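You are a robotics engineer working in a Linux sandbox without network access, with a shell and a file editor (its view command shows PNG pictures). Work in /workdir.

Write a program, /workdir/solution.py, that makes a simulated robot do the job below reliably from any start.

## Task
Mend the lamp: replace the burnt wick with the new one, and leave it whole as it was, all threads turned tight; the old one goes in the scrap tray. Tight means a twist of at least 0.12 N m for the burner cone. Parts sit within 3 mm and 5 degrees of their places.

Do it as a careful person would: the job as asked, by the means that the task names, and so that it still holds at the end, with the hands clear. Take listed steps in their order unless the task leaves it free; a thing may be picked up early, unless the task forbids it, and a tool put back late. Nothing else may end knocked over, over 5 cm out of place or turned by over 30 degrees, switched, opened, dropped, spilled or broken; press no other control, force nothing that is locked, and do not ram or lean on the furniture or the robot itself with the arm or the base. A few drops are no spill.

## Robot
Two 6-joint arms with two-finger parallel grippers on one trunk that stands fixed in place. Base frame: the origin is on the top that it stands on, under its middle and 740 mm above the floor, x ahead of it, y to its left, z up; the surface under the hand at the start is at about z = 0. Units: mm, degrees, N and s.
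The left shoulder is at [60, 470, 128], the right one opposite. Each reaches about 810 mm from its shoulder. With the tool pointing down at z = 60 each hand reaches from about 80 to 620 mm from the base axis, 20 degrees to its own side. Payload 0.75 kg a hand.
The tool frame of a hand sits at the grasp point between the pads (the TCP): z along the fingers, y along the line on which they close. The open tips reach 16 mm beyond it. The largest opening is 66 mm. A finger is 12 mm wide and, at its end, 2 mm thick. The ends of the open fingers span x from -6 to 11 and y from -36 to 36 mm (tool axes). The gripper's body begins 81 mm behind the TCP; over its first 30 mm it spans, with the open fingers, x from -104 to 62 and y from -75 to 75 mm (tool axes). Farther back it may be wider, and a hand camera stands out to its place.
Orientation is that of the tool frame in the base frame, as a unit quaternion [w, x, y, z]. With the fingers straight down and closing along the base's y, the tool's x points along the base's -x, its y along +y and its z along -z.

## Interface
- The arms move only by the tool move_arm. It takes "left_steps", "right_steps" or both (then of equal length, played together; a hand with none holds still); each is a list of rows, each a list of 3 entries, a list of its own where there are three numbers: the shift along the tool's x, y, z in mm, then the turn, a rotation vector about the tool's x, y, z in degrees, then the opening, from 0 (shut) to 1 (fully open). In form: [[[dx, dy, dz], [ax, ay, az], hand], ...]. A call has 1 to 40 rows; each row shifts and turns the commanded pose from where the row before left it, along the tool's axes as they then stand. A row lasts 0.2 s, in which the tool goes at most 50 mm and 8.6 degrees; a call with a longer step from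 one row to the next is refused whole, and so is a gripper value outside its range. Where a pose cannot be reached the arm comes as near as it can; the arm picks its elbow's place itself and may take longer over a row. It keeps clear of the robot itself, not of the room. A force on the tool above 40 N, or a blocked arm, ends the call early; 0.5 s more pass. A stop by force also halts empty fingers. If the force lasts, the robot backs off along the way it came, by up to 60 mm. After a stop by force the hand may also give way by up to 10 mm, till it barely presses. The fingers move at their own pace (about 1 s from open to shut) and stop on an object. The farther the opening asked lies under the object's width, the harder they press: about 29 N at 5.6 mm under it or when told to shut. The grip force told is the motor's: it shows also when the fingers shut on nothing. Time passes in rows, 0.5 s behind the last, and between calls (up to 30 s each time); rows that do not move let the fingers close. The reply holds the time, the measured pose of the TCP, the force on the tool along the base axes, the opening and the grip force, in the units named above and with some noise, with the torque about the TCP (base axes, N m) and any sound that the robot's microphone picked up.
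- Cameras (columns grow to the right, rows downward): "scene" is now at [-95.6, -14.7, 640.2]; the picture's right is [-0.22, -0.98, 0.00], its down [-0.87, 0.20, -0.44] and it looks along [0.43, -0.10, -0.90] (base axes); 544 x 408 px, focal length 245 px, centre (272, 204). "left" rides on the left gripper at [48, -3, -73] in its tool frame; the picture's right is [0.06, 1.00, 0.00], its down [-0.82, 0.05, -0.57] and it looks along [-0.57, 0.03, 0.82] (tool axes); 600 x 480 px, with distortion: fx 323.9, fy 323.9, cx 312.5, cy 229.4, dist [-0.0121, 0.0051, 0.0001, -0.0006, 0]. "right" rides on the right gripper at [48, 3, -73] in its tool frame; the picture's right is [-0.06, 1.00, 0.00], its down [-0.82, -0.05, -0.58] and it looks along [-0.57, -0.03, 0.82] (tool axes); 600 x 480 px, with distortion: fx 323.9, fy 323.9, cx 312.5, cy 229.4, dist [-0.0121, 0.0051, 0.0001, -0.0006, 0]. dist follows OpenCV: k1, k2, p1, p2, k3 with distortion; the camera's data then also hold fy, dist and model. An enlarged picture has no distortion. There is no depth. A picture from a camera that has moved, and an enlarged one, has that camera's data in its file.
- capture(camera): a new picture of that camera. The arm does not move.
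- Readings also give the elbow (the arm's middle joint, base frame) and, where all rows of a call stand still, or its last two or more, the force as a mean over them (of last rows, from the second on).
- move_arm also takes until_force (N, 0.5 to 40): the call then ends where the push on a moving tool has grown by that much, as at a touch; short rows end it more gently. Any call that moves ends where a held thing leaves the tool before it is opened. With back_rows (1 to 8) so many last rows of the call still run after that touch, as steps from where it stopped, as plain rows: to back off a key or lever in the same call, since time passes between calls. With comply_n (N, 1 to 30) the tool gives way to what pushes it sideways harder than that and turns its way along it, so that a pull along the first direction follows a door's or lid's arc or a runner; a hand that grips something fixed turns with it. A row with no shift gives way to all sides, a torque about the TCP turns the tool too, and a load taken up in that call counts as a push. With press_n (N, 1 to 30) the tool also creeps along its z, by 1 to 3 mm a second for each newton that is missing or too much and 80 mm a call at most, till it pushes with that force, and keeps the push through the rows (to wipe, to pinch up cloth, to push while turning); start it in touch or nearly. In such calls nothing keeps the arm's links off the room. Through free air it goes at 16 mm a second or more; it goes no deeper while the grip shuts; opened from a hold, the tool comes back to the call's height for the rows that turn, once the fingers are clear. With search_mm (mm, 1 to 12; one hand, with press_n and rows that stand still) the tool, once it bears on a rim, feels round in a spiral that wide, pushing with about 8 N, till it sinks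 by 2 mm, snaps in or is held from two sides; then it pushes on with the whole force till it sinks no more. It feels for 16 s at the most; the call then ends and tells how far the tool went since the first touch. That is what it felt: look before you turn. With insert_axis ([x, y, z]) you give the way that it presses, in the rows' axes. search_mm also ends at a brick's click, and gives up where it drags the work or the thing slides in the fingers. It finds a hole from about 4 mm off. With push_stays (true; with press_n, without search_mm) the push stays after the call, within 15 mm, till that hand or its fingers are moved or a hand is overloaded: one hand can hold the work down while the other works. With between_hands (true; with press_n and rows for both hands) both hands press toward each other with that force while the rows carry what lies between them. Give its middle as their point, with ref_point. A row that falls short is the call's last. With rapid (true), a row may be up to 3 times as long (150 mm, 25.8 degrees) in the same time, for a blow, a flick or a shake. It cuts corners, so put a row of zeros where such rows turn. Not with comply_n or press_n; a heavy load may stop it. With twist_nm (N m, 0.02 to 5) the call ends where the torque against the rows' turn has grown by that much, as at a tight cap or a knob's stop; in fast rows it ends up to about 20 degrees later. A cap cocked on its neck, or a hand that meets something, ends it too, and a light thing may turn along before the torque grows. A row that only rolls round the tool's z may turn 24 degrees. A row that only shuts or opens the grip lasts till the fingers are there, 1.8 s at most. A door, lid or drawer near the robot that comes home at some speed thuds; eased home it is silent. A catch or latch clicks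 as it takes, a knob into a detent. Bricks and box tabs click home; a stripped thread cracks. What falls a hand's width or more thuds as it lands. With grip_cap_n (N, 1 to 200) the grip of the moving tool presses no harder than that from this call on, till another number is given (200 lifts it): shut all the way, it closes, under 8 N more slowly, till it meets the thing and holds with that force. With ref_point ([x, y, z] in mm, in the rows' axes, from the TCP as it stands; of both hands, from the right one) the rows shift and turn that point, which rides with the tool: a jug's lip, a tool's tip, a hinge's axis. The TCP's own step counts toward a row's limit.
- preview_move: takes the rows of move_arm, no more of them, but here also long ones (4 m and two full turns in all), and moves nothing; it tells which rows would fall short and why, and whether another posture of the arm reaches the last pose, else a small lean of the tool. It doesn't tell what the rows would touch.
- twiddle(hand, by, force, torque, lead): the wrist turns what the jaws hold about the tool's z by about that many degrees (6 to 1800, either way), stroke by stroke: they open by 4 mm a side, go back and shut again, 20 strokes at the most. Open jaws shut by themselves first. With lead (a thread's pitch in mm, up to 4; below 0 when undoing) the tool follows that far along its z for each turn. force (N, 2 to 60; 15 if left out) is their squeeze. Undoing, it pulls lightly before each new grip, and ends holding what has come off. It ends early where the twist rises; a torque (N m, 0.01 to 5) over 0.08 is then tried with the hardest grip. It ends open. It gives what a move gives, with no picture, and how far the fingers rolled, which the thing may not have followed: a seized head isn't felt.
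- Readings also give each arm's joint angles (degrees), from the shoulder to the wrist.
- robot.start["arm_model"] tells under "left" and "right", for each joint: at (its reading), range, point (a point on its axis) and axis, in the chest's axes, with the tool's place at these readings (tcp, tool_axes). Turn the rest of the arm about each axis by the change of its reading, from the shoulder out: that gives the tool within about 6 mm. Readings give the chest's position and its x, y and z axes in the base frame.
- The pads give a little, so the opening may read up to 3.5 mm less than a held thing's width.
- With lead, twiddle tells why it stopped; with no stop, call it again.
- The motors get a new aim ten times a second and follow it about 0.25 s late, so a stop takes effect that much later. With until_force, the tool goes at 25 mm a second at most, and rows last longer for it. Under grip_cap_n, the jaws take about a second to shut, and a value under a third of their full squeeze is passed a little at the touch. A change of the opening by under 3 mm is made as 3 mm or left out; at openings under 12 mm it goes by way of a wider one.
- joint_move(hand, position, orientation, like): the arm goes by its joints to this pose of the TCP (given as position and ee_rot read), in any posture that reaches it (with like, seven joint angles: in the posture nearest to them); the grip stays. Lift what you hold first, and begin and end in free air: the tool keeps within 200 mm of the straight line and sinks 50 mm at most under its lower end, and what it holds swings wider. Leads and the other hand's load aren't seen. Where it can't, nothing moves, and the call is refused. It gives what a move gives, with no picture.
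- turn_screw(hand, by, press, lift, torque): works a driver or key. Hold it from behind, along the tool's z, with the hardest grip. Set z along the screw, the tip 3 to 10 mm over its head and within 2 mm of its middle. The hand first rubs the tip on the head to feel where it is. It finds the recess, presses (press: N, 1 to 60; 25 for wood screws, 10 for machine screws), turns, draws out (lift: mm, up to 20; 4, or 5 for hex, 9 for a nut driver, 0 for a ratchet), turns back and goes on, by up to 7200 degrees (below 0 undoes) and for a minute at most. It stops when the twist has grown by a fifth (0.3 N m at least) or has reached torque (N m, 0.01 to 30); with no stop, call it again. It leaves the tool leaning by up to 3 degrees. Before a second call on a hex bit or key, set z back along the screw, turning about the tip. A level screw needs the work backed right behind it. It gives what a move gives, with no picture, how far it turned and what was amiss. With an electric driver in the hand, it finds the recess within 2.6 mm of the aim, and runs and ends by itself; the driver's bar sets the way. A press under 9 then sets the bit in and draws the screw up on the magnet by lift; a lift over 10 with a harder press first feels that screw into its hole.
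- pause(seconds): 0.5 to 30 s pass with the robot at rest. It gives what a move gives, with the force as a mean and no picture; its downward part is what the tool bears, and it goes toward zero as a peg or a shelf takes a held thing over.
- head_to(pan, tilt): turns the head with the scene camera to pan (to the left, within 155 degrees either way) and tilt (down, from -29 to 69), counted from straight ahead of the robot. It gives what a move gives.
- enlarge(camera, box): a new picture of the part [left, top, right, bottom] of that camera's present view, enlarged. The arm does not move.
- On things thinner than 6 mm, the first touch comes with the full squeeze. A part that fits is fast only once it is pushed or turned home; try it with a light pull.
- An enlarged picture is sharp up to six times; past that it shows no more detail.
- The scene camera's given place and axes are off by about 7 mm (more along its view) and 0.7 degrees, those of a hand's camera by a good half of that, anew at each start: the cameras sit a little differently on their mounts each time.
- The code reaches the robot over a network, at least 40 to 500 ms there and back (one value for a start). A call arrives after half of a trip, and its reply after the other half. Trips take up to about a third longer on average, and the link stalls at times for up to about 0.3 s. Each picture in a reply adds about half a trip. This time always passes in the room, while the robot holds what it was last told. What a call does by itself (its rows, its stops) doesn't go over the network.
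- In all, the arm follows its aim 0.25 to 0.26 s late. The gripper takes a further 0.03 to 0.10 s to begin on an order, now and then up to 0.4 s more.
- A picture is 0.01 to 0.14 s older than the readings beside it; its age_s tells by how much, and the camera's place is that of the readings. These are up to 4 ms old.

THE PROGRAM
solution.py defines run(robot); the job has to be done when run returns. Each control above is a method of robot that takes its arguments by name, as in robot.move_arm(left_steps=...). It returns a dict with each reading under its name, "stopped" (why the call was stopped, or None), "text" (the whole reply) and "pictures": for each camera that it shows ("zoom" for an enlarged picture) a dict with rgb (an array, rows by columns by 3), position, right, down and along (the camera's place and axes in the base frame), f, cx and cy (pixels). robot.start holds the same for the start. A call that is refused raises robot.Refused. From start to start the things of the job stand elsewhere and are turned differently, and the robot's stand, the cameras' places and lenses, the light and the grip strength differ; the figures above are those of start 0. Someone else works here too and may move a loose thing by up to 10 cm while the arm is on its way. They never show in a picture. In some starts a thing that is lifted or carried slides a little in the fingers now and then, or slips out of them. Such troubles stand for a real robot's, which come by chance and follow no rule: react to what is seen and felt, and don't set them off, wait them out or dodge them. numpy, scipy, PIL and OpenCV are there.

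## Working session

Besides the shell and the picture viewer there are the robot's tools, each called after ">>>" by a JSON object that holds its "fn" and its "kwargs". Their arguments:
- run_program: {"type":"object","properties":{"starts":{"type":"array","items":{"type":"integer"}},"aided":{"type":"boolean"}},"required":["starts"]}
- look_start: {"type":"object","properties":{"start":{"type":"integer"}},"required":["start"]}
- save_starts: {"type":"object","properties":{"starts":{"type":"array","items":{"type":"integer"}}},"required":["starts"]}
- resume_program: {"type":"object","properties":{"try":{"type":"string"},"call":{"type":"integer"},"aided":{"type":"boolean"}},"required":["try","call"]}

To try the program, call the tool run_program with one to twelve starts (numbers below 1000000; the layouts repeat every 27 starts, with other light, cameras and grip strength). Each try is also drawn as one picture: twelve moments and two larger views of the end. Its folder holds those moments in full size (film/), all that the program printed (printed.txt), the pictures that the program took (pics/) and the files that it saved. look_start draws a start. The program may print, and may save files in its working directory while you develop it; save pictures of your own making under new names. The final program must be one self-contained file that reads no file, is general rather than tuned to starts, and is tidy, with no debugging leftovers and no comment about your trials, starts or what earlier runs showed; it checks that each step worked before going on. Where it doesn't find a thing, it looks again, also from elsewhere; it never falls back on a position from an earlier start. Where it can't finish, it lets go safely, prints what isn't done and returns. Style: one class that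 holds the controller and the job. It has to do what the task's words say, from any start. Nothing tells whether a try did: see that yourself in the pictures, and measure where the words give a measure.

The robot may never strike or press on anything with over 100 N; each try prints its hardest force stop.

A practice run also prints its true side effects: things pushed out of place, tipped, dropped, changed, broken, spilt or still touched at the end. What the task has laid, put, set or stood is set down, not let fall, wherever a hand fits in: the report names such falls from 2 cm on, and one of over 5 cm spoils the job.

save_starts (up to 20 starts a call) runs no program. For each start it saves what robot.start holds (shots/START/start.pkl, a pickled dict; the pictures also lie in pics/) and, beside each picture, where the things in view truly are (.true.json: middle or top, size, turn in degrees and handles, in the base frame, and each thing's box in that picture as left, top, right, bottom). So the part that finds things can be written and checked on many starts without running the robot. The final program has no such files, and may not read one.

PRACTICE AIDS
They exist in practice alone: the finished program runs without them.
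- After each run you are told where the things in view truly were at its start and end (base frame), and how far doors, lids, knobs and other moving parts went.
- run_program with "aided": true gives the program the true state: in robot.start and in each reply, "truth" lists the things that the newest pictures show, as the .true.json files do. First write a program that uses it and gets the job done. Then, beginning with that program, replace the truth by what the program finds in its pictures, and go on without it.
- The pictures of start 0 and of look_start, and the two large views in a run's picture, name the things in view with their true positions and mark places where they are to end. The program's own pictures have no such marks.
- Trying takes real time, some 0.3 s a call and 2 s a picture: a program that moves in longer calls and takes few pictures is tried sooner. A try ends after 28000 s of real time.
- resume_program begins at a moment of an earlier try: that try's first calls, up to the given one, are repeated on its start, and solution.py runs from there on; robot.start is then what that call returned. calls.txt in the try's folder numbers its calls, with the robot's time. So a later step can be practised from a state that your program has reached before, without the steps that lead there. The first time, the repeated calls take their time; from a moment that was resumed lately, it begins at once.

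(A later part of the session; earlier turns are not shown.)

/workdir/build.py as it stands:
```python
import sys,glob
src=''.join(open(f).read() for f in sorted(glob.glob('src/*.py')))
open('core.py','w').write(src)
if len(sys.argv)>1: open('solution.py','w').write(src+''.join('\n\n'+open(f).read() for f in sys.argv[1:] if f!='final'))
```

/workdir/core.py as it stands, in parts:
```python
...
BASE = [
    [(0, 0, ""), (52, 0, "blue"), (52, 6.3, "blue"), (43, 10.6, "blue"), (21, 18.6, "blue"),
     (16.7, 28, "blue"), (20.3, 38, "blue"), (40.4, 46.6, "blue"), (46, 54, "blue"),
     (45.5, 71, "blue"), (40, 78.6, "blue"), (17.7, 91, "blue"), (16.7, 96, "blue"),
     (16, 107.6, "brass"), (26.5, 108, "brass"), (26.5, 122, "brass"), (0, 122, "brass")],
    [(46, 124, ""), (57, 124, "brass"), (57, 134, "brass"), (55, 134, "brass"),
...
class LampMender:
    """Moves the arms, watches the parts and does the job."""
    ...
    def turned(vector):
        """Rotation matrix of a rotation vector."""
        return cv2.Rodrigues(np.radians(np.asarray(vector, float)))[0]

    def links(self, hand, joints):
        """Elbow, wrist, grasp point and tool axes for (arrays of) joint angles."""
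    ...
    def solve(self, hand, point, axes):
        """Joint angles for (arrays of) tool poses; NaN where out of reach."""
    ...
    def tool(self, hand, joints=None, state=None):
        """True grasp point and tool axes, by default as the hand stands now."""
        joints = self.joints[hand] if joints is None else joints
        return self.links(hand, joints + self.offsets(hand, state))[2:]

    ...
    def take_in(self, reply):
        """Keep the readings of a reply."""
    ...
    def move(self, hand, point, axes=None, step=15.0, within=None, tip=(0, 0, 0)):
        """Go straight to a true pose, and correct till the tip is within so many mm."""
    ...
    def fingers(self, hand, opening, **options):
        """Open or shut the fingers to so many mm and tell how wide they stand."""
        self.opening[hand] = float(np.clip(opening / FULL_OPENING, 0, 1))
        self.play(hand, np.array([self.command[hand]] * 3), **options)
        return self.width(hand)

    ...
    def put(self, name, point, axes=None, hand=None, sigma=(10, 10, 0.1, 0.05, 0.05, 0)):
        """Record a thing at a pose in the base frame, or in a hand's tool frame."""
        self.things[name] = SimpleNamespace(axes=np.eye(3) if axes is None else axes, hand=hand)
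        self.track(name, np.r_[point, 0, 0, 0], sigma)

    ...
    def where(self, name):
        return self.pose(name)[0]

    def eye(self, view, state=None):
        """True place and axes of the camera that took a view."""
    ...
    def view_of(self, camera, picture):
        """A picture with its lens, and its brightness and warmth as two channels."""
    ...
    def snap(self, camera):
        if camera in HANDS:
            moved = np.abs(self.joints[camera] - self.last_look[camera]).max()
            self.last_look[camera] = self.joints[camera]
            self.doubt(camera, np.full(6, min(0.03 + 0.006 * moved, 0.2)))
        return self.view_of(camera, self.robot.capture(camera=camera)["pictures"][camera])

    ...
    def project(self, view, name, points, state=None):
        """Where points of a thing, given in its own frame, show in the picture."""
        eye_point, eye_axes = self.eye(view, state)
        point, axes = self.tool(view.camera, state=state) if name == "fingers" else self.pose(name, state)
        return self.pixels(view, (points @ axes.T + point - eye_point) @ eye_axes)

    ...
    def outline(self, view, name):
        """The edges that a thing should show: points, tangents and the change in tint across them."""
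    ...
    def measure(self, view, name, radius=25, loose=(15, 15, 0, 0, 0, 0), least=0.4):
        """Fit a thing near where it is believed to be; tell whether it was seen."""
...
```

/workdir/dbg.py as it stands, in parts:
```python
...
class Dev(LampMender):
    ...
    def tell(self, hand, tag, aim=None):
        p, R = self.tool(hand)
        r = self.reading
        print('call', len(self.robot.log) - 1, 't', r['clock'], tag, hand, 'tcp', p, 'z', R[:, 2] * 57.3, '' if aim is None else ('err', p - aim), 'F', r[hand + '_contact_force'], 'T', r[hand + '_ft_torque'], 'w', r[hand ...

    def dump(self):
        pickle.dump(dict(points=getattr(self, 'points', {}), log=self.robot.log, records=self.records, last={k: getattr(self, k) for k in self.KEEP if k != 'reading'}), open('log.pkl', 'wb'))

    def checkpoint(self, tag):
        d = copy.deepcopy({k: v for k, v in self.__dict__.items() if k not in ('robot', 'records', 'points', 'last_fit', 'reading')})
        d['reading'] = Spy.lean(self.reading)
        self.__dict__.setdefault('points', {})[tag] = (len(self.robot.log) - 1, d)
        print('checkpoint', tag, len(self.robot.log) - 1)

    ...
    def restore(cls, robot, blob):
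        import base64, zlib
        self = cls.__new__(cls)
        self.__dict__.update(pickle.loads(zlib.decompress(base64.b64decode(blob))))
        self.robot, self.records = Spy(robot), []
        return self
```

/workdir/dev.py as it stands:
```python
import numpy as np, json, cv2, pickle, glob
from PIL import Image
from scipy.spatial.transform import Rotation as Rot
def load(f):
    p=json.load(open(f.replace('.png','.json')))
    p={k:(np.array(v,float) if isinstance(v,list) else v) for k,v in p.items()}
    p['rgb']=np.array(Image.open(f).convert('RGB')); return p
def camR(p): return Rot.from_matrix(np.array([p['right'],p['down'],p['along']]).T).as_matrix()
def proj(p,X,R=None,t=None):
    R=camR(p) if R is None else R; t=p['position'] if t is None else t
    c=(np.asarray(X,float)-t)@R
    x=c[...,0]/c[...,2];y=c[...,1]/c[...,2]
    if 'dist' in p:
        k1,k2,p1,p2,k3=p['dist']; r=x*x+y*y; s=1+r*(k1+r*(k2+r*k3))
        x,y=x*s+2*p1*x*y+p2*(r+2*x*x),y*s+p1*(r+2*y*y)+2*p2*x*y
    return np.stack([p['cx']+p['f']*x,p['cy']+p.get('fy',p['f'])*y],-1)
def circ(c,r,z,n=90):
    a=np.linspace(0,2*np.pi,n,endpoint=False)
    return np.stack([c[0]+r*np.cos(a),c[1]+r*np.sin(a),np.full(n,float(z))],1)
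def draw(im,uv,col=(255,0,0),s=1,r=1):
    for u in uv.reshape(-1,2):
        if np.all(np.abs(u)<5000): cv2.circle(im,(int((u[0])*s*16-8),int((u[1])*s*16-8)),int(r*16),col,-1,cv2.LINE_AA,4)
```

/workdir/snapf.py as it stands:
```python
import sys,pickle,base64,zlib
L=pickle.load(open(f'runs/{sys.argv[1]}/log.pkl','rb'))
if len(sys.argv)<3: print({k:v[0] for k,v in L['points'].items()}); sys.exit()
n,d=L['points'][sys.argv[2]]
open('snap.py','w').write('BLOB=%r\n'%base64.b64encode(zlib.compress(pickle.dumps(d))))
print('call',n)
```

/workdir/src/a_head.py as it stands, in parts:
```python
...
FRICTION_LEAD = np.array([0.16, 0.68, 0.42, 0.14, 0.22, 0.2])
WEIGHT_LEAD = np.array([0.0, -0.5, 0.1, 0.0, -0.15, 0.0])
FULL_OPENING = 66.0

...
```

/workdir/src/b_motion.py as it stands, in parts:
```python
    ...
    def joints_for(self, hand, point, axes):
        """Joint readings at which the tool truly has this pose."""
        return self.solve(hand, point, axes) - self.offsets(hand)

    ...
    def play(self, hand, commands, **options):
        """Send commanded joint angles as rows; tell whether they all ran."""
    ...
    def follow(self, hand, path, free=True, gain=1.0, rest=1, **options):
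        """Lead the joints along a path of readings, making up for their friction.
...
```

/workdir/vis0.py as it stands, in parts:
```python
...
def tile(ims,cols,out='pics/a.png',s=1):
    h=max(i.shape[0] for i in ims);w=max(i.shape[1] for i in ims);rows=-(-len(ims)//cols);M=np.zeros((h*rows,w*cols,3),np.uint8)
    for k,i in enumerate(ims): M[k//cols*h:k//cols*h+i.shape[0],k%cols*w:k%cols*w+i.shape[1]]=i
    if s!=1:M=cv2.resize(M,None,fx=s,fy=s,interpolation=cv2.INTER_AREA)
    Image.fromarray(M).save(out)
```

```bash
cd /workdir; cat > k2.py <<'E'
from core import *
import pickle,sys
from scipy.optimize import least_squares
np.set_printoptions(precision=3,suppress=True,linewidth=190)
class R: pass
def jac(m,h,q):
    _,p,t,A=m.links(h,q);J=[];Jt=[]
    for k in range(6):
        e=np.zeros(6);e[k]=.01;_,p2,t2,A2=m.links(h,q+e);w=Rotation.from_matrix(A2@A.T).as_rotvec()
        J.append(np.r_[(p2-p)/1000,w]/np.radians(.01));Jt.append(np.r_[(t2-t)/1000,w]/np.radians(.01))
    return np.array(J),np.array(Jt)
for d in sys.argv[1:]:
    L=pickle.load(open(f'runs/{d}/log.pkl','rb'))['log'];r=R();r.start=L[0][2];m=LampMender(r);h='left'
    p0,A0=m.links(h,m.joints[h])[2:];t=np.zeros(3);B=np.eye(3);D=[]
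    for n,(name,kw,x) in enumerate(L[1:],1):
        if name!='move_arm':
            if name=='capture': continue
            break
        if x['stopped'] or 'out of reach' in x['text']: break
        for s,a,o in kw['left_steps']: t=t+B@s;B=B@m.turned(a)
        m.take_in(x);q=m.joints[h];J,Jt=jac(m,h,q);F=x.get('left_mean force',x['left_contact_force'])
        D.append((t,B,q,-J@np.r_[F,x['left_ft_torque']],n,x['left_grasp_force']))
    T,B,Q,Tau,N,G=map(np.array,zip(*D))
    def lead(z):
        A=A0@m.turned(z[3:6]);return m.solve(h,p0+z[:3]+T@A.T,A@B)-Q
    def res(z): return ((lead(z)-Tau*z[6:12]-z[12:18])/.1).ravel()
    s=least_squares(res,np.r_[np.zeros(6),np.ones(6),np.zeros(6)],loss='soft_l1');z=s.x
    print(d,len(D),'init',z[:6],'\n K',1/z[6:12],'zero',z[12:],'res',res(z).reshape(-1,6).std(0)*.1)
    print(' tau',np.percentile(Tau,[15,85],axis=0)); print(' lead',np.percentile(lead(z),[15,85],axis=0))
    if len(sys.argv)==2:
        for n,l,t,g,e in zip(N,lead(z),Tau,G,res(z).reshape(-1,6)*.1): print(n,l.round(2),t.round(2),g,e.round(2))
E
python3 k2.py 009_start0; python3 k2.py 010_start0 010_start0 | head -8
```

```text
009_start0 62 init [-1.73  -3.439  4.711  0.682 -0.762  0.835] 
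 K [4.839 2.578 4.251 0.906 1.299 0.386] zero [-0.763 -0.567 -0.636  0.079  0.058  0.11 ] res [0.175 0.453 0.336 0.184 0.282 0.208]
 tau [[-0.326 -2.392 -1.875 -0.104 -0.369 -0.031]
 [ 0.402  1.56   1.579  0.109  0.361  0.029]]
 lead [[-0.993 -1.606 -1.232 -0.101 -0.366 -0.114]
 [-0.572  0.207  0.042  0.316  0.356  0.375]]
1 [-0.64  0.24 -1.45  0.03  0.59  0.55] [-0.09  1.57 -1.58  0.04  0.39 -0.01] 0.0 [ 0.14  0.2  -0.44 -0.1   0.23  0.46]
3 [-0.53  0.17 -0.82 -0.01  0.41  0.16] [-0.07  1.51  1.49 -0.01 -0.35  0.  ] 0.0 [ 0.25  0.15 -0.53 -0.07  0.62  0.04]
5 [-0.7  -1.42 -0.45  0.07 -0.22  0.48] [ 0.29 -2.22  1.44 -0.04 -0.39  0.01] 0.2 [ 0.01  0.01 -0.16  0.04  0.02  0.34]
6 [-0.7  -1.57 -0.2  -0.1  -0.63 -0.  ] [ 0.28 -2.39  0.57 -0.1  -0.36  0.05] 0.0 [ 0.01 -0.07  0.3  -0.07 -0.41 -0.25]
7 [-0.94 -1.58 -0.27  0.17 -0.35 -0.12] [-0.22 -2.    1.64  0.11 -0.33 -0.04] 0.0 [-0.13 -0.24 -0.01 -0.03 -0.15 -0.12]
9 [-0.78 -1.35 -0.73  0.02 -0.02  0.4 ] [-0.11 -2.79  1.44  0.14 -0.33  0.04] 0.0 [ 0.    0.3  -0.43 -0.21  0.18  0.19]
10 [-0.47  0.03 -1.49 -0.35  0.23  0.35] [ 0.42  0.41 -1.96 -0.09  0.32  0.02] 0.1 [ 0.21  0.44 -0.39 -0.33 -0.07  0.19]
11 [-0.55  0.19 -1.34  0.   -0.28  0.  ] [ 0.23  0.97 -1.81 -0.08 -0.37 -0.02] 0.0 [ 0.16  0.38 -0.28  0.01 -0.05 -0.06]
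12 [-0.76  0.19 -0.56  0.25 -0.33  0.1 ] [-0.47  1.16  0.89  0.08 -0.37 -0.02] 0.1 [ 0.1   0.31 -0.13  0.08 -0.1   0.05]
14 [-0.53  0.07 -0.17  0.11 -0.58  0.47] [-0.01  1.42  1.48  0.08 -0.35  0.07] 0.0 [ 0.24  0.09  0.12 -0.06 -0.37  0.19]
15 [-0.63 -1.08 -0.53  0.04 -0.2   0.09] [ 0.17 -1.46  1.59 -0.1  -0.35 -0.01] 0.1 [ 0.1   0.05 -0.26  0.08  0.02  0.  ]
16 [-0.93 -1.15 -1.27  0.39  0.34  0.03] [-0.09 -1.69 -1.96  0.13  0.4   0.01] 0.0 [-0.15  0.07 -0.17  0.17 -0.03 -0.1 ]
18 [-0.72 -1.19 -1.13  0.04  0.15  0.17] [-0.25 -1.15 -0.7   0.08  0.1  -0.01] 14.4 [ 0.09 -0.17 -0.33 -0.13  0.02  0.09]
19 [-0.72 -1.09 -1.21  0.07  0.29  0.17] [-0.18 -1.09  0.13  0.1   0.03 -0.03] 14.3 [ 0.08 -0.1  -0.6  -0.11  0.21  0.14]
21 [-0.64 -1.45 -1.36 -0.1   0.36  0.07] [ 0.22 -3.04 -2.71 -0.05  0.36  0.  ] 14.6 [ 0.08  0.3  -0.08 -0.13  0.03 -0.05]
23 [-0.7  -0.12 -1.09 -0.08  0.03  0.06] [ 0.37  0.78 -1.58 -0.11  0.09  0.  ] 14.2 [-0.01  0.14 -0.08 -0.03 -0.09 -0.05]
25 [-0.69  0.13 -1.63  0.38  0.44  0.45] [-0.1   0.84 -2.05  0.04  0.34  0.01] 13.8 [ 0.09  0.37 -0.51  0.25  0.12  0.32]
27 [-0.66 -1.47  0.25  0.08 -0.12  0.21] [-0.01 -2.38  1.    0.09  0.37 -0.07] 14.0 [ 0.1   0.02  0.65 -0.1  -0.46  0.27]
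29 [-0.64 -0.2  -0.07 -0.07  0.07 -0.  ] [-0.35  0.7   1.15 -0.13 -0.37 -0.07] 14.9 [ 0.2   0.1   0.3  -0.01  0.29  0.07]
31 [-0.85  0.06  0.05  0.35 -0.25 -0.18] [-0.09  0.79  1.1   0.02 -0.34 -0.03] 13.6 [-0.07  0.32  0.43  0.26 -0.05 -0.21]
32 [-0.32  0.07 -0.24  0.11 -0.08  0.5 ] [ 0.44  1.02  1.55 -0.02 -0.44 -0.01] 14.4 [0.36 0.24 0.03 0.05 0.2  0.42]
33 [-0.45  0.3  -0.2  -0.04 -0.3   0.47] [ 0.18  2.47  1.75 -0.26 -0.41  0.07] 14.0 [ 0.27 -0.09  0.02  0.17 -0.04  0.18]
34 [-0.86  0.77  0.09  0.39 -0.67  0.42] [-0.5   4.99  3.5   0.11 -0.51  0.15] 13.7 [ 0.01 -0.6  -0.1   0.19 -0.34 -0.08]
35 [-1.    0.7   0.17  0.48 -0.77  0.23] [ 0.07  0.25 -0.44 -0.06  0.31 -0.01] 0.1 [-0.25  1.17  0.91  0.47 -1.07  0.15]
37 [-0.66 -1.09 -1.11  0.32  0.51  0.13] [-0.23 -2.02 -1.87  0.12  0.38  0.02] 0.1 [ 0.15  0.26 -0.03  0.11  0.16 -0.03]
39 [-0.55  0.25 -0.91  0.09  0.15  0.19] [ 0.41  0.78 -1.86 -0.1   0.37  0.03] 0.1 [ 0.13  0.51  0.16  0.12 -0.19 -0.01]
40 [-0.53  0.34 -1.24 -0.04  0.37  0.01] [ 0.1   1.44 -1.87  0.07  0.15 -0.04] 0.0 [ 0.21  0.35 -0.16 -0.2   0.2  -0.  ]
42 [-1.05  0.26 -1.2   0.02  0.07 -0.08] [ 0.05  1.32 -1.75 -0.12 -0.36 -0.02] 0.0 [-0.3   0.32 -0.15  0.07  0.29 -0.13]
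44 [-0.62  0.01 -1.03 -0.01  0.29  0.1 ] [ 0.23  0.71 -1.39  0.05  0.34  0.03] 0.1 [ 0.09  0.3  -0.07 -0.14 -0.03 -0.08]
46 [-0.81  0.03 -1.03 -0.02 -0.15  0.06] [-0.57  1.48 -1.88 -0.08 -0.35 -0.  ] 0.1 [ 0.07  0.03  0.04 -0.01  0.06 -0.04]
47 [-0.66 -0.03 -0.21  0.24 -0.18  0.38] [ 0.56  1.23  1.15  0.11 -0.08 -0.02] 0.2 [-0.01  0.06  0.16  0.04 -0.18  0.32]
49 [-0.71 -1.58 -0.5   0.04  0.1   0.23] [ 0.23 -2.51  1.43  0.08 -0.38  0.01] 0.1 [ 0.01 -0.04 -0.2  -0.12  0.33  0.09]
50 [-0.7  -1.61 -1.3  -0.35  0.42  0.08] [-0.52 -2.56 -1.95 -0.03  0.36 -0.01] 0.0 [ 0.17 -0.05 -0.21 -0.39  0.08 -0.  ]
52 [-0.59 -1.79  0.26 -0.24 -0.45  0.12] [ 0.05 -1.64  1.66 -0.09 -0.37  0.02] 0.0 [ 0.16 -0.59  0.51 -0.22 -0.23 -0.03]
53 [-1.04 -1.87  0.    0.07 -0.14 -0.05] [ 0.09 -2.07  1.49 -0.09 -0.36 -0.02] 0.0 [-0.29 -0.5   0.29  0.09  0.07 -0.1 ]
54 [-0.96 -1.81 -0.82  0.06  0.2   0.33] [-0.45 -2.63 -0.82 -0.05 -0.04  0.04] 0.0 [-0.1  -0.22  0.01  0.04  0.17  0.11]
56 [-0.82 -1.74 -0.72  0.    0.14  0.15] [-0.12 -2.4  -0.65 -0.06 -0.32 -0.04] 10.9 [-0.03 -0.25  0.07 -0.02  0.33  0.14]
58 [-0.72 -0.38 -1.24 -0.19  0.66 -0.13] [-0.06  0.61 -1.91 -0.08  0.36 -0.03] 11.0 [ 0.06 -0.05 -0.15 -0.19  0.33 -0.16]
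60 [-0.8  -0.14 -1.08  0.2   0.29 -0.01] [ 0.05  1.48 -1.68  0.06  0.36 -0.02] 11.2 [-0.05 -0.15 -0.05  0.05 -0.05 -0.08]
62 [-0.85 -1.12  0.42  0.18 -0.49  0.11] [ 0.38  1.6  -0.71  0.06  0.35 -0.01] 10.7 [-0.17 -1.17  1.22  0.04 -0.81  0.01]
64 [-1.09 -0.56 -0.47  0.07 -0.21 -0.31] [-0.34  0.58  1.55  0.04 -0.38  0.01] 9.8 [-0.26 -0.21 -0.19 -0.05  0.03 -0.45]
66 [-0.68 -0.58  0.09 -0.18 -0.72  0.08] [ 0.06  1.74  0.05 -0.12 -0.24 -0.05] 10.0 [ 0.07 -0.69  0.72 -0.13 -0.6   0.11]
67 [-0.67 -0.37  0.38  0.45 -0.29  0.15] [ 0.69  4.32  4.87 -0.05 -0.37 -0.  ] 10.2 [-0.04 -1.48 -0.13  0.43 -0.07  0.05]
68 [-0.57  0.17  0.57  0.7   0.12 -0.07] [ 1.08  5.22  5.66  0.11 -0.34 -0.02] 10.3 [-0.03 -1.29 -0.13  0.5   0.33 -0.14]
69 [-0.43  0.93  0.31  0.65  0.34  0.45] [ 0.57  6.07  5.34  0.15 -0.16  0.06] 10.8 [ 0.22 -0.86 -0.31  0.41  0.4   0.19]
70 [-0.75 -0.28 -0.26  0.27  0.27  0.2 ] [ 0.33  2.07  1.78  0.12  0.17 -0.01] 0.0 [-0.06 -0.51 -0.04  0.05  0.08  0.11]
72 [-0.92 -2.18 -0.81 -0.05  0.32  0.04] [-0.37 -2.52 -1.86  0.02  0.35  0.01] 0.0 [-0.08 -0.64  0.26 -0.15 -0.01 -0.09]
74 [-0.96 -0.87 -0.88 -0.02  0.19  0.1 ] [-0.1   0.68 -1.52 -0.07  0.36  0.03] 0.0 [-0.18 -0.57  0.12 -0.02 -0.15 -0.09]
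76 [-1.23 -1.39 -0.23  0.42 -0.37 -0.23] [-0.39 -2.7   1.06  0.08 -0.35 -0.03] 0.1 [-0.39  0.23  0.16  0.25 -0.15 -0.26]
77 [-1.16  0.21 -1.03  0.15  0.21 -0.18] [-0.19  0.83 -1.99 -0.05  0.15  0.01] 0.0 [-0.36  0.46  0.07  0.12  0.04 -0.31]
78 [-0.73  0.22 -0.89 -0.21  0.22  0.29] [ 0.12  1.48 -1.67 -0.11  0.32 -0.01] 0.0 [ 0.    0.21  0.14 -0.17 -0.09  0.2 ]
80 [-1.16  0.02 -0.93  0.26 -0.29 -0.59] [ 0.08  1.14 -1.61 -0.13 -0.36  0.01] 0.0 [-0.41  0.14  0.09  0.32 -0.07 -0.72]
82 [-0.72 -0.06 -0.86  0.11 -0.05  0.24] [ 0.19  1.29 -1.92  0.07  0.41  0.03] 0.0 [ 0.    0.    0.22 -0.05 -0.42  0.06]
84 [-1.01 -1.61 -0.1   0.09 -0.17 -0.15] [-0.4  -2.16  1.58 -0.1  -0.34 -0.03] 0.0 [-0.16 -0.21  0.17  0.13  0.03 -0.18]
85 [-0.77 -1.33 -0.91  0.3   0.54  0.09] [ 0.44 -2.06 -0.05  0.13  0.35  0.  ] 0.1 [-0.09  0.04 -0.26  0.08  0.22 -0.03]
87 [-0.99  0.17 -1.34  0.08  0.64 -0.4 ] [ 0.46  1.38 -1.87 -0.11  0.39 -0.01] 0.0 [-0.32  0.21 -0.26  0.13  0.28 -0.49]
88 [-0.93 -0.18 -0.87 -0.33  0.34  0.05] [-0.14  1.8  -1.69 -0.1   0.35 -0.02] 0.1 [-0.14 -0.31  0.16 -0.3   0.02 -0.02]
89 [-0.75 -1.64 -0.09 -0.11 -0.19  0.36] [ 0.76 -1.54  1.56 -0.07 -0.34 -0.  ] 0.1 [-0.14 -0.48  0.18 -0.11  0.02  0.27]
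90 [-1.03 -1.99 -0.04  0.12 -0.22  0.09] [-0.26 -2.02  0.34  0.12 -0.11  0.05] 0.0 [-0.21 -0.64  0.52 -0.09 -0.19 -0.14]
91 [-0.99 -1.91 -0.12  0.09 -0.02 -0.08] [ 0.21 -2.4   1.39 -0.1  -0.37 -0.04] 0.0 [-0.27 -0.41  0.19  0.11  0.2  -0.1 ]
93 [-0.68  0.02 -0.09 -0.16 -0.4   0.07] [ 0.38  1.16  1.53 -0.09 -0.37 -0.03] 0.0 [ 0.01  0.14  0.19 -0.14 -0.18  0.03]
94 [-0.71 -0.23 -0.06 -0.   -0.44 -0.15] [ 0.15  1.39  0.76  0.02 -0.36 -0.02] 0.1 [ 0.02 -0.2   0.4  -0.11 -0.23 -0.21]
010_start0 35 init [-2.187 -0.744  2.616  0.423 -0.556  0.955] 
 K [ 3.32   2.942  3.992  3.641  1.889 -2.38 ] zero [-0.686 -1.003  0.116 -0.044 -0.187  0.161] res [0.167 0.272 0.261 0.231 0.177 0.237]
 tau [[-0.284 -2.006 -1.763 -0.123 -0.367 -0.041]
 [ 0.485  2.883  1.521  0.088  0.349  0.036]]
 lead [[-0.865 -1.832 -0.38  -0.237 -0.498 -0.118]
 [-0.385 -0.067  0.749  0.162  0.017  0.315]]
010_start0 35 init [-2.187 -0.744  2.616  0.423 -0.556  0.955] 
 K [ 3.32   2.942  3.992  3.641  1.889 -2.38 ] zero [-0.686 -1.003  0.116 -0.044 -0.187  0.161] res [0.167 0.272 0.261 0.231 0.177 0.237]
```

```bash
cd /workdir; cat > rec.py <<'E'
from core import *
import dev,pickle,glob,copy
from vis0 import tile
np.set_printoptions(precision=2,suppress=True,linewidth=190)
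class Run:
    def __init__(s,name):
        s.d='runs/'+name; s.L=pickle.load(open(s.d+'/log.pkl','rb')); s.recs=s.L['records']
        fs=sorted(glob.glob(s.d+'/pics/*.png')); first=[f for f in fs if '/000_' in f]; s.first=first; s.fs=[None]+[f for f in fs if f not in first]
        s.start=pickle.load(open('shots/0/start.pkl','rb'))
    def file(s,r):
        return s.fs[r['shot']] if r['shot'] else s.d+'/pics/000_%s.png'%r['camera']
    def at(s,k,shapes=True):
        r=s.recs[k]
        class R: start=s.start
        m=LampMender(R); keep=(m.shapes,m.wires); m.__dict__.update(copy.deepcopy(r['self']))
        if not shapes: m.shapes,m.wires=keep
        p=dev.load(s.file(r)); v=m.view_of(r['camera'],p); v.rgb=p['rgb']
        return m,v,r
    def shot(s,n,**k):
        return s.at([i for i,r in enumerate(s.recs) if r['shot']==n][0],**k)
def over(m,v,names,s=1,state=None,gamma=.75):
    im=(255*(v.rgb/255.)**gamma).astype(np.uint8)
    if s!=1: im=cv2.resize(im,None,fx=s,fy=s,interpolation=cv2.INTER_CUBIC)
    for n in names:
        e=m.outline(v,n)
        if not len(e.points): continue
        uv=m.project(v,n,e.points,state)+.5; g=e.steps.any(1); dev.draw(im,uv[g],s=s,r=.8); dev.draw(im,uv[~g],(0,255,0),s=s,r=.8)
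    return im
E
cat > o2.py <<'E'
from rec import *
R=Run('009_start0');ims=[]
CONE=[[(0,0,''),(17,0,'brass a'),(17,16,'brass a'),(15.5,18,'brass b'),(13,26,'brass b'),(9,32,'brass b'),(6.5,32,'brass c'),(0,32,'dark')]]
for n in (28,31,32,33):
    m,v,r=R.shot(n); m.shapes['base']=BASE
    print(m.measure(v,'base',25,least=.3),m.last_fit.quality)
    m.shapes['cone']=CONE; m.put('cone',m.where('base')+(0,0,112))
    ims.append(over(m,v,['base','cone'],2.4)[:790,360:1080])
tile(ims,2)
E
python3 o2.py
```

```text
True 0.5968829840195604
True 0.5728261988578699
True 0.5727814499887889
True 0.5292360847968207
```

View /workdir/pics/a.png

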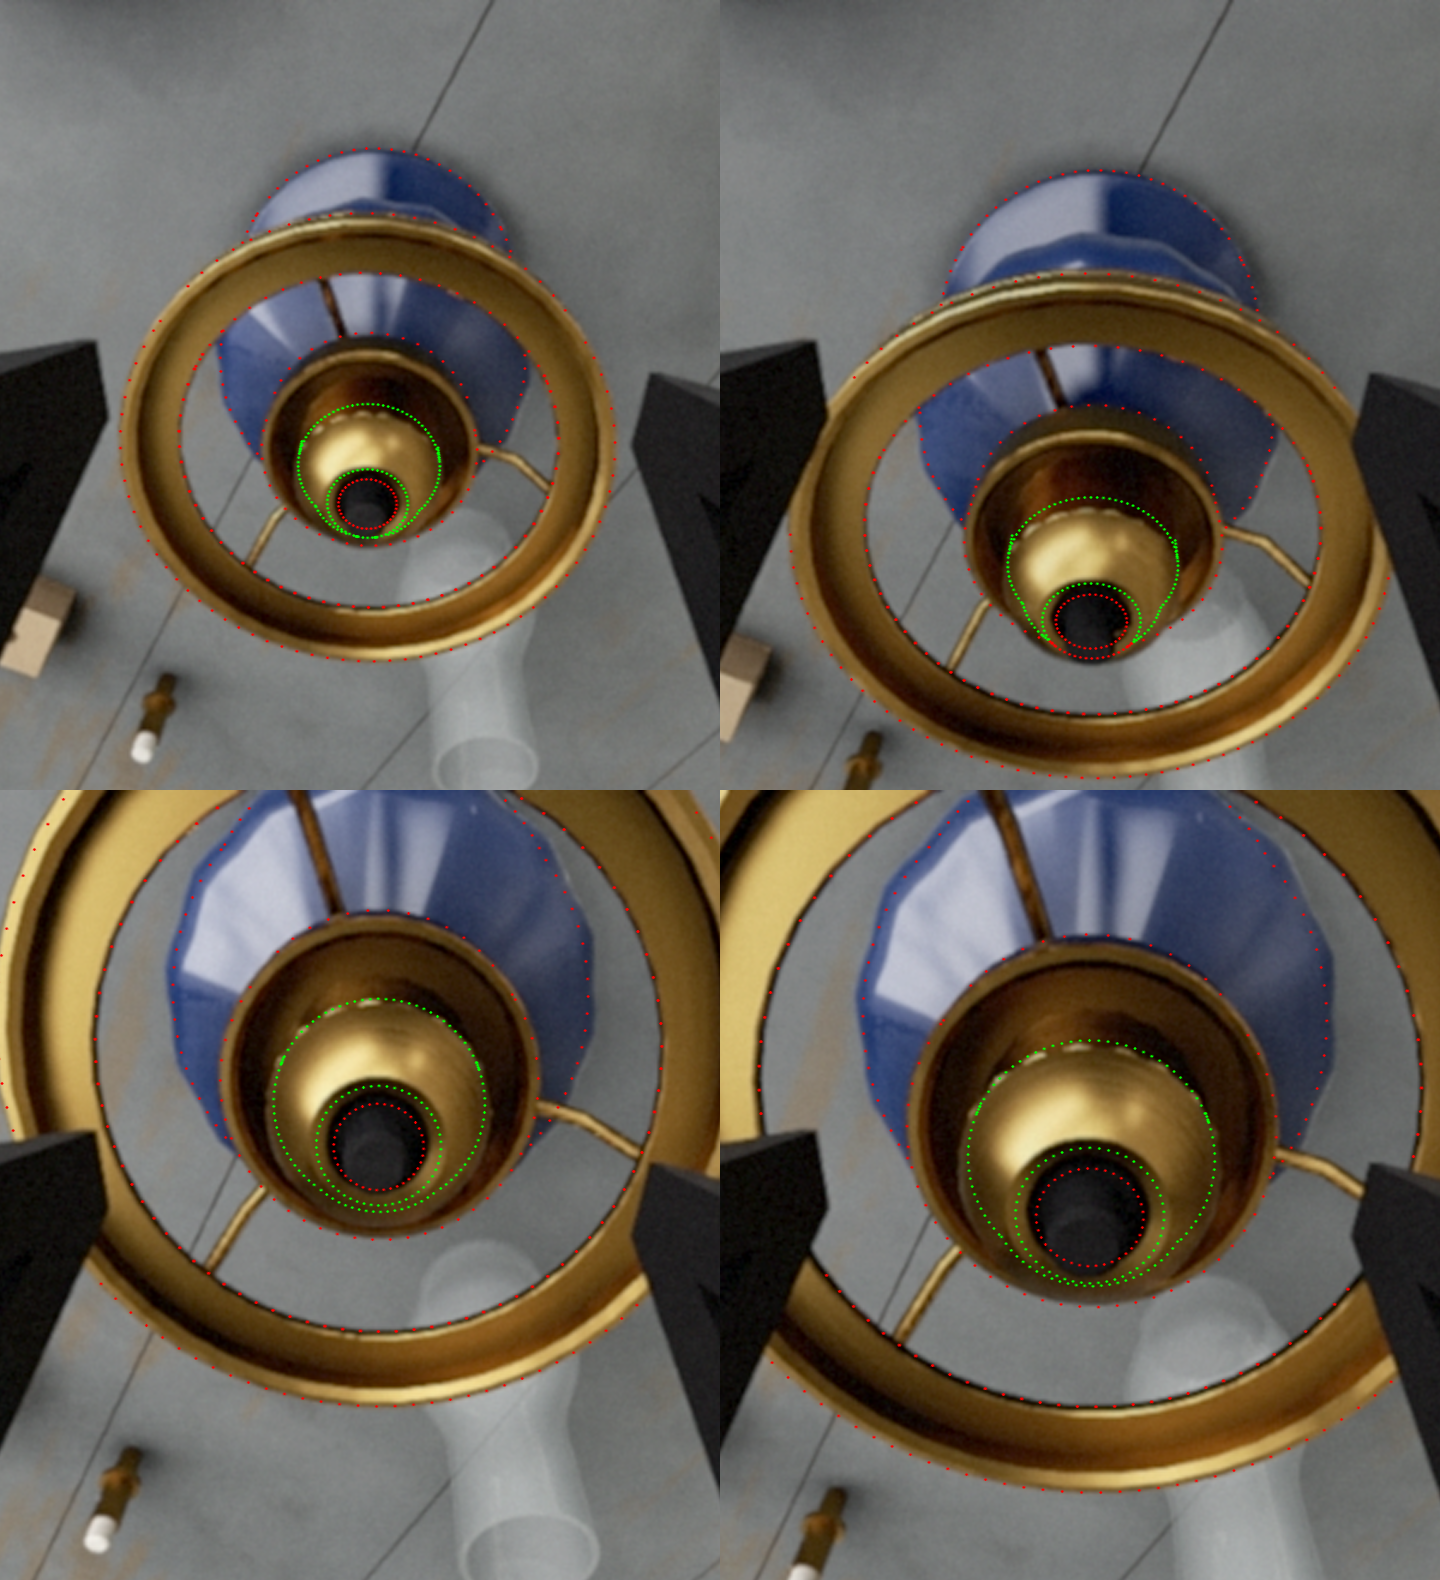

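```bash
cd /workdir; python3 snapf.py 010_start0 cone; cat > exp.py <<'E'
def run(robot):
    m = Dev.restore(robot, BLOB)
    try:
        explore(m)
    finally:
        m.dump()


def go(m, h, p, R=None, tag='go', **k):
    p = np.array(p, float)
    m.move(h, p, R, **k)
    m.tell(h, tag, p)


def truth(m, h):
    m.snap(h)
    print('    TRUTH', {k: (v.get('centre'), v.get('yaw'), v.get('tilt')) for k, v in m.robot.truth.items() if k in ('blue lamp base', 'burner cone')}, 'spin', m.joints[h][5].round(1))


def roll(m, h, deg, n, **k):
    m.take_in(m.robot.move_arm(**{h + '_steps': [[[0, 0, 0], [0, 0, deg / n], m.opening[h]]] * n}, **k))
    m.tell(h, 'roll')


def explore(m):
    h = 'left'
    go(m, h, m.tool(h)[0] + (0, 0, 1.5), within=.7)
    m.fingers(h, 0, grip_cap_n=200); m.tell(h, 'shut')
    truth(m, h)
    roll(m, h, 0, 6, press_n=12)
    truth(m, h)
    for k in range(4):
        roll(m, h, -10, 5, press_n=12)
        truth(m, h)
    for k in range(2):
        roll(m, h, -30, 5)
        truth(m, h)
E
python3 build.py dbg.py snap.py exp.py
```

```text
call 40
```

>>> {"fn": "resume_program", "kwargs": {"try": "010_start0", "call": 40, "aided": true}}

```text
start 0: the program ran to its end; ended at 93 s after 21 calls; force stops 0; side effects: lamp cone is still touched; picture: runs/011_start0/film.png
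truly, at the start (base frame, mm): blue lamp base middle [213.0, 139.0, 67.0], turned -74.0 degrees; new wick middle [212.0, -83.0, 26.0], turned 77.0 degrees; glass chimney middle [213.0, 139.0, 175.0], turned -74.0 degrees; lamp shade middle [213.0, 139.0, 165.0], turned -74.0 degrees; scrap tray top [31.0, -156.0, 4.0], turned -64.0 degrees; leaflet middle [300.0, 490.0, 133.0], turned -70.0 degrees
truly, at the end (base frame, mm): blue lamp base middle [213.0, 134.0, 67.0], turned -70.0 degrees; new wick middle [212.0, -83.0, 26.0], turned 77.0 degrees; glass chimney middle [329.0, 66.0, 63.0], turned -75.0 degrees; lamp shade middle [35.0, 229.0, 38.0], turned -99.0 degrees; burner cone middle [213.0, 134.0, 129.0], turned 22.0 degrees; burnt wick middle [213.0, 134.0, 126.0], turned -70.0 degrees; scrap tray top [31.0, -156.0, 4.0], turned -64.0 degrees; leaflet middle [300.0, 490.0, 133.0], turned -70.0 degrees; scrap tray middle [31.0, -156.0, 11.0], turned -64.0 degrees
call 5 t 78.4 go left tcp [213.1 135.  141.8] z [ -0.1  -0.2 -57.3] ('err', array([-0.3, -0.4,  0.5])) F [-2.9, 3.9, -5.4] T [0.16, -0.05, -0.01] w 47.5 0.0
call 6 t 80.0 shut left tcp [214.4 135.2 141.8] z [ -0.2  -0.3 -57.3]  F [-1.0, 4.1, -2.2] T [0.02, 0.07, 0.03] w 32.2 29.2
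    TRUTH {'blue lamp base': ([213.0, 139.0, 67.0], -74.0, 0), 'burner cone': ([213.0, 139.0, 128.0], -74.0, 0)} spin 0.1
call 8 t 81.9 roll left tcp [215.5 134.  141.7] z [  0.6  -2.  -57.3]  F [2.3, -2.0, 17.0] T [0.46, 0.19, 0.06] w 32.2 29.2
    TRUTH {'blue lamp base': ([214.0, 138.0, 67.0], -75.0, 0), 'burner cone': ([214.0, 138.0, 128.0], -75.0, 0)} spin 0.0
call 10 t 83.7 roll left tcp [215.7 132.  141.4] z [  0.9  -2.5 -57.2]  F [0.2, 0.0, 17.8] T [0.53, -0.06, -0.33] w 32.0 29.3
    TRUTH {'blue lamp base': ([214.0, 136.0, 67.0], -72.0, 0), 'burner cone': ([214.0, 136.0, 128.0], -68.0, 0)} spin -8.2
call 12 t 85.4 roll left tcp [215.9 131.9 141.2] z [  1.   -2.5 -57.2]  F [1.0, -3.5, 18.2] T [0.44, -0.03, -0.19] w 32.0 28.9
    TRUTH {'blue lamp base': ([214.0, 136.0, 67.0], -72.0, 0), 'burner cone': ([214.0, 136.0, 128.0], -59.0, 0)} spin -18.7
call 14 t 87.2 roll left tcp [216.1 132.1 141.1] z [  0.9  -2.6 -57.2]  F [1.1, -2.3, 17.5] T [0.45, -0.12, -0.09] w 32.2 29.0
    TRUTH {'blue lamp base': ([214.0, 135.0, 67.0], -72.0, 0), 'burner cone': ([214.0, 135.0, 128.0], -49.0, 0)} spin -28.8
call 16 t 89.0 roll left tcp [216.3 132.5 141.1] z [  0.9  -2.7 -57.2]  F [0.1, 0.3, 18.7] T [0.42, -0.02, -0.08] w 32.2 29.5
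    TRUTH {'blue lamp base': ([214.0, 135.0, 67.0], -72.0, 0), 'burner cone': ([214.0, 135.0, 128.0], -38.0, 0)} spin -39.0
call 18 t 90.7 roll left tcp [216.3 132.9 140.9] z [  1.   -2.5 -57.2]  F [1.3, 0.3, 20.8] T [0.56, 0.01, -0.09] w 32.5 29.3
    TRUTH {'blue lamp base': ([214.0, 135.0, 67.0], -71.0, 0), 'burner cone': ([214.0, 135.0, 128.0], -8.0, 0)} spin -69.1
call 20 t 92.4 roll left tcp [215.7 133.  140.9] z [  0.8  -2.4 -57.2]  F [-2.8, 7.2, 13.8] T [-0.09, -0.16, -0.07] w 32.5 28.7
    TRUTH {'blue lamp base': ([213.0, 134.0, 67.0], -70.0, 0), 'burner cone': ([213.0, 134.0, 129.0], 22.0, 0)} spin -99.1
```

```bash
cd /workdir; python3 - <<'E'
s=open('src/a_head.py').read()
s=s.replace("FULL_OPENING = 66.0","STIFFNESS = np.array([2.5, 2.6, 3.3, 0.8, 1.3, 0.3])  # N m per degree\nFULL_OPENING = 66.0")
open('src/a_head.py','w').write(s)
s=open('src/b_motion.py').read()
s+='''
    def push_lead(self, hand, force):
        """How far the commands must lead the joints for the tool to push with a force."""
        nudged = self.links(hand, self.joints[hand] + 0.01 * np.eye(6))[2] - self.links(hand, self.joints[hand])[2]
        torque = nudged @ force / np.radians(10)
        return WEIGHT_LEAD + FRICTION_LEAD * np.tanh(torque / 0.5) + torque / STIFFNESS
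'''
open('src/b_motion.py','w').write(s)
s=open('exp.py').read()
s=s[:s.index('def explore')]+'''
def stroke(m, h, by, force, rise, n, **k):
    q = m.joints[h]
    p, A = m.tool(h)
    dq = m.joints_for(h, p + (0, 0, rise), A) - q
    dq[5] += by
    lead = m.push_lead(h, np.array([0, 0, -force]))
    m.play(h, np.array([q + lead + s * dq for s in np.r_[0, np.arange(1, n + 1) / n, 1]]), **k)
    m.tell(h, 'stroke')


def relax(m, h):
    m.play(h, np.array([m.joints[h] + WEIGHT_LEAD] * 2)); m.tell(h, 'relax')


def explore(m):
    h = 'left'
    go(m, h, m.tool(h)[0] + (0, 0, 1.5), within=.7)
    m.fingers(h, 0, grip_cap_n=200); m.tell(h, 'shut')
    truth(m, h)
    for f in (5, 10, 15):
        stroke(m, h, 0, f, 0, 3)
    truth(m, h)
    stroke(m, h, -40, 15, 0, 10)
    truth(m, h)
    stroke(m, h, -100, 5, .5, 14)
    truth(m, h)
    for k in range(3):
        relax(m, h)
        m.fingers(h, 42); m.tell(h, 'open')
        q = m.joints[h].copy(); q[5] = 140
        m.follow(h, np.linspace(m.joints[h], q, 30)[1:]); m.tell(h, 'back')
        m.fingers(h, 0); m.tell(h, 'shut')
        truth(m, h)
        for j in range(3):
            stroke(m, h, -93, 4, .5, 12)
            truth(m, h)
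    relax(m, h)
    m.checkpoint('undone')
    p = m.tool(h)[0]
    go(m, h, p + (0, 0, 8), step=3)
    truth(m, h)
'''
open('exp.py','w').write(s)
E
python3 build.py dbg.py snap.py exp.py
```

```text
(no output)
```

>>> {"fn": "resume_program", "kwargs": {"try": "010_start0", "call": 40, "aided": true}}

```text
start 0: the program ran to its end; ended at 182 s after 53 calls; force stops 1, the hardest at 42 N; side effects: lamp cone is still touched; picture: runs/012_start0/film.png
truly, at the start (base frame, mm): blue lamp base middle [213.0, 139.0, 67.0], turned -74.0 degrees; new wick middle [212.0, -83.0, 26.0], turned 77.0 degrees; glass chimney middle [213.0, 139.0, 175.0], turned -74.0 degrees; lamp shade middle [213.0, 139.0, 165.0], turned -74.0 degrees; scrap tray top [31.0, -156.0, 4.0], turned -64.0 degrees; leaflet middle [300.0, 490.0, 133.0], turned -70.0 degrees
truly, at the end (base frame, mm): blue lamp base middle [233.0, 149.0, 68.0], turned 145.0 degrees; new wick middle [212.0, -83.0, 26.0], turned 77.0 degrees; glass chimney middle [329.0, 66.0, 63.0], turned -75.0 degrees; lamp shade middle [35.0, 229.0, 38.0], turned -99.0 degrees; burner cone middle [232.0, 151.0, 133.0], turned -67.0 degrees; burnt wick middle [232.0, 150.0, 127.0], turned 146.0 degrees; scrap tray top [31.0, -156.0, 4.0], turned -64.0 degrees; leaflet middle [300.0, 490.0, 133.0], turned -70.0 degrees; scrap tray middle [31.0, -156.0, 11.0], turned -64.0 degrees
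3]  F [0.4, -1.9, 1.7] T [-0.06, -0.25, 0.07] w 32.0 29.0
    TRUTH {'blue lamp base': ([224.0, 144.0, 67.0], -9.0, 0), 'burner cone': ([224.0, 144.0, 130.0], 56.0, 0)} spin 105.8
call 36 t 149.3 stroke left tcp [226.2 141.4 130.3] z [  1.6   0.2 -57.3]  F [7.6, -4.2, 14.5] T [0.26, 0.29, -0.06] w 32.0 28.7
    TRUTH {'blue lamp base': ([225.0, 148.0, 67.0], -4.0, 0), 'burner cone': ([225.0, 148.0, 131.0], 148.0, 0)} spin 14.0
call 38 t 152.8 stroke left tcp [229.1 145.6 130.5] z [  1.7   0.8 -57.3]  F [2.6, 3.3, 17.7] T [-0.15, -0.05, -0.1] w 32.0 28.8
    TRUTH {'blue lamp base': ([225.0, 147.0, 67.0], -4.0, 0), 'burner cone': ([225.0, 147.0, 131.0], -120.0, 0)} spin -77.8
call 40 t 154.0 relax left tcp [229.  145.5 130.6] z [  1.7   0.8 -57.3]  F [-1.8, 2.3, -1.1] T [-0.35, -0.14, 0.05] w 32.0 29.1
call 41 t 160.0 open left tcp [229.1 145.6 130.6] z [  1.6   0.7 -57.3]  F [1.1, -3.0, 4.9] T [0.32, 0.1, 0.08] w 35.0 0.1
call 42 t 166.6 back left tcp [230.  144.2 132. ] z [  1.9   0.2 -57.3]  F [3.5, -9.1, 8.4] T [0.32, -0.01, 0.3] w 37.0 0.0
call 43 t 168.2 shut left tcp [229.8 144.5 131.6] z [  2.    0.2 -57.3]  F [3.2, -6.3, 7.9] T [0.21, 0.25, 0.04] w 32.0 27.9
    TRUTH {'blue lamp base': ([233.0, 146.0, 67.0], 141.0, 0), 'burner cone': ([233.0, 146.0, 131.0], 24.0, 0)} spin 140.7
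call 45 t 171.7 stroke left tcp [232.2 142.5 131.5] z [  2.4  -0.5 -57.2]  F [1.1, -1.4, 17.4] T [-0.37, -0.15, -0.09] w 32.0 28.2
    TRUTH {'blue lamp base': ([233.0, 148.0, 67.0], 144.0, 1), 'burner cone': ([233.0, 149.0, 132.0], 114.0, 1)} spin 49.6
call 47 t 175.3 stroke left tcp [236.6 144.7 130.3] z [  2.9  -0.5 -57.2]  F [5.1, -2.8, 23.6] T [0.0, 0.06, -0.16] w 32.0 27.8
    TRUTH {'blue lamp base': ([234.0, 148.0, 67.0], 144.0, 0), 'burner cone': ([233.0, 149.0, 132.0], -156.0, 0)} spin -41.2
call 49 t 178.9 stroke left tcp [235.4 148.7 130.5] z [  2.6   0.1 -57.2]  F [-0.4, 5.1, 29.6] T [0.14, 0.49, -0.18] w 32.0 27.8
    TRUTH {'blue lamp base': ([234.0, 148.0, 67.0], 145.0, 0), 'burner cone': ([233.0, 149.0, 133.0], -66.0, 3)} spin -132.0
call 51 t 180.0 relax left tcp [235.3 148.6 130.5] z [  2.5  -0.  -57.2]  F [0.3, -0.6, 9.7] T [0.04, 0.07, 0.07] w 32.0 27.9
checkpoint undone 51
call 52 t 181.8 go left tcp [234.5 150.3 131.1] z [  2.2   0.5 -57.3] ('err', array([-0.8,  1.7, -7.3])) F [-0.1, 1.3, -5.2] T [-0.32, -0.18, 0.0] w 32.0 28.3
    TRUTH {'blue lamp base': ([233.0, 149.0, 68.0], 145.0, 1), 'burner cone': ([232.0, 151.0, 133.0], -67.0, 2)} spin -130.2
```

```bash
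cd /workdir; cat > pr.sh <<'E'
#!/bin/bash
sed -e "s/('err', array(//; s/]))/]/; s/blue lamp //; s/burner //" runs/$1/printed.txt | cut -c1-${2:-200}
E
chmod +x pr.sh; ./pr.sh 012_start0 | head -34
```

```text
call 5 t 78.3 go left tcp [213.1 135.2 141. ] z [ -0.1  -0.2 -57.3] [-0.4, -0.2, -0.3] F [-0.2, 0.9, -6.2] T [-0.23, 0.01, 0.0] w 47.5 0.1
call 6 t 79.9 shut left tcp [214.  135.5 141.1] z [  0.1  -0.2 -57.3]  F [0.0, -0.6, -2.3] T [-0.17, 0.03, -0.03] w 32.2 29.1
    TRUTH {'base': ([213.0, 140.0, 67.0], -74.0, 0), 'cone': ([213.0, 140.0, 128.0], -74.0, 0)} spin -0.2
call 8 t 81.6 stroke left tcp [214.3 135.9 141. ] z [  0.2  -0.1 -57.3]  F [0.5, -0.6, 17.5] T [0.05, 0.15, 0.01] w 32.2 29.2
call 9 t 83.2 stroke left tcp [214.6 136.1 139.7] z [  0.2  -0.1 -57.3]  F [1.9, -8.6, 26.2] T [0.26, 0.09, 0.1] w 32.2 28.9
call 10 t 84.8 stroke left tcp [214.5 136.4 139. ] z [  0.3  -0.2 -57.3]  F [1.8, -5.1, 29.4] T [0.26, -0.01, 0.12] w 32.2 29.0
    TRUTH {'base': ([213.0, 140.0, 67.0], -74.0, 0), 'cone': ([213.0, 140.0, 128.0], -74.0, 0)} spin -1.0
call 12 t 88.0 stroke left tcp [214.7 137.  136.3] z [  0.4   0.2 -57.3]  F [0.7, -1.8, 24.9] T [-0.22, -0.14, -0.09] w 32.0 29.2
    TRUTH {'base': ([213.0, 140.0, 67.0], -74.0, 0), 'cone': ([213.0, 140.0, 128.0], -39.0, 0)} spin -40.8
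call 14 t 92.0 stroke left tcp [214.  138.2 136.6] z [  0.3   0.5 -57.3]  F [-1.7, 0.3, 17.5] T [0.15, -0.03, -0.11] w 32.0 29.5
    TRUTH {'base': ([213.0, 140.0, 67.0], -74.0, 0), 'cone': ([213.0, 140.0, 129.0], 60.0, 0)} spin -140.4
call 16 t 93.1 relax left tcp [213.9 138.3 136.7] z [  0.2   0.4 -57.3]  F [-3.2, 7.2, -0.5] T [-0.5, -0.11, 0.04] w 32.0 29.3
call 17 t 95.4 open left tcp [214.  138.5 136.7] z [  0.2   0.5 -57.3]  F [0.8, -2.9, 1.8] T [0.17, -0.07, 0.01] w 39.8 0.1
call 19 t 108.6 back left tcp [215.6 139.2 136.9] z [  0.4   0.5 -57.3]  F [1.7, -0.9, -0.1] T [-0.12, -0.08, 0.07] w 40.8 0.1
call 20 t 110.2 shut left tcp [215.4 139.2 136.9] z [  0.4   0.6 -57.3]  F [0.1, -0.3, -0.3] T [-0.18, -0.1, 0.0] w 32.8 29.1
    TRUTH {'base': ([218.0, 141.0, 67.0], -133.0, 0), 'cone': ([218.0, 141.0, 129.0], 1.0, 0)} spin 140.4
call 22 t 113.7 stroke left tcp [217.9 137.2 135.6] z [  0.7   0.  -57.3]  F [3.3, -3.3, 15.8] T [-0.1, -0.06, -0.08] w 32.5 28.6
    TRUTH {'base': ([219.0, 143.0, 67.0], -131.0, 0), 'cone': ([219.0, 143.0, 129.0], 89.0, 0)} spin 48.5
call 24 t 117.3 stroke left tcp [222.3 139.1 133.9] z [  1.2   0.2 -57.3]  F [2.7, 0.4, 20.5] T [-0.21, -0.25, -0.12] w 32.0 28.6
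    TRUTH {'base': ([219.0, 143.0, 67.0], -131.0, 0), 'cone': ([219.0, 143.0, 130.0], 177.0, 0)} spin -43.5
call 26 t 120.8 stroke left tcp [220.2 142.7 131.6] z [  0.7   1.  -57.3]  F [-1.6, 2.0, 26.4] T [0.41, 0.28, -0.12] w 32.0 29.0
    TRUTH {'base': ([219.0, 142.0, 67.0], -131.0, 0), 'cone': ([219.0, 142.0, 130.0], -93.0, 0)} spin -135.5
call 28 t 122.0 relax left tcp [220.2 142.7 131.5] z [  0.7   1.  -57.3]  F [0.2, 0.5, 15.0] T [0.2, 0.18, 0.09] w 32.0 28.8
call 29 t 128.8 open left tcp [220.1 142.6 131.6] z [  0.5   0.9 -57.3]  F [0.6, -2.4, 1.6] T [0.19, -0.03, -0.05] w 36.5 0.1
call 31 t 141.8 back left tcp [221.  141.4 135. ] z [  0.8   0.1 -57.3]  F [1.1, 1.1, 10.6] T [-0.03, 0.15, 0.5] w 40.0 0.0
call 32 t 143.5 shut left tcp [220.9 141.7 132.3] z [  0.9   0.5 -57.3]  F [0.5, 3.8, 5.9] T [-0.43, 0.11, 0.11] w 32.5 29.2
    TRUTH {'base': ([223.0, 143.0, 67.0], -10.0, 0), 'cone': ([223.0, 143.0, 130.0], 28.0, 0)} spin 140.3
   call 34 move_arm | stopped in row 8 (left hand): the force on the tool passed its limit at 42 N (the readings are from after the stop); the commanded pose is now the measured one | left joints allo
call 34 t 145.7 stroke left tcp [221.  140.1 129.8] z [  0.9   0.4 -57.3]  F [0.4, -1.9, 1.7] T [-0.06, -0.25, 0.07] w 32.0 29.0
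    TRUTH {'base': ([224.0, 144.0, 67.0], -9.0, 0), 'cone': ([224.0, 144.0, 130.0], 56.0, 0)} spin 105.8
call 36 t 149.3 stroke left tcp [226.2 141.4 130.3] z [  1.6   0.2 -57.3]  F [7.6, -4.2, 14.5] T [0.26, 0.29, -0.06] w 32.0 28.7
    TRUTH {'base': ([225.0, 148.0, 67.0], -4.0, 0), 'cone': ([225.0, 148.0, 131.0], 148.0, 0)} spin 14.0
call 38 t 152.8 stroke left tcp [229.1 145.6 130.5] z [  1.7   0.8 -57.3]  F [2.6, 3.3, 17.7] T [-0.15, -0.05, -0.1] w 32.0 28.8
    TRUTH {'base': ([225.0, 147.0, 67.0], -4.0, 0), 'cone': ([225.0, 147.0, 131.0], -120.0, 0)} spin -77.8
```

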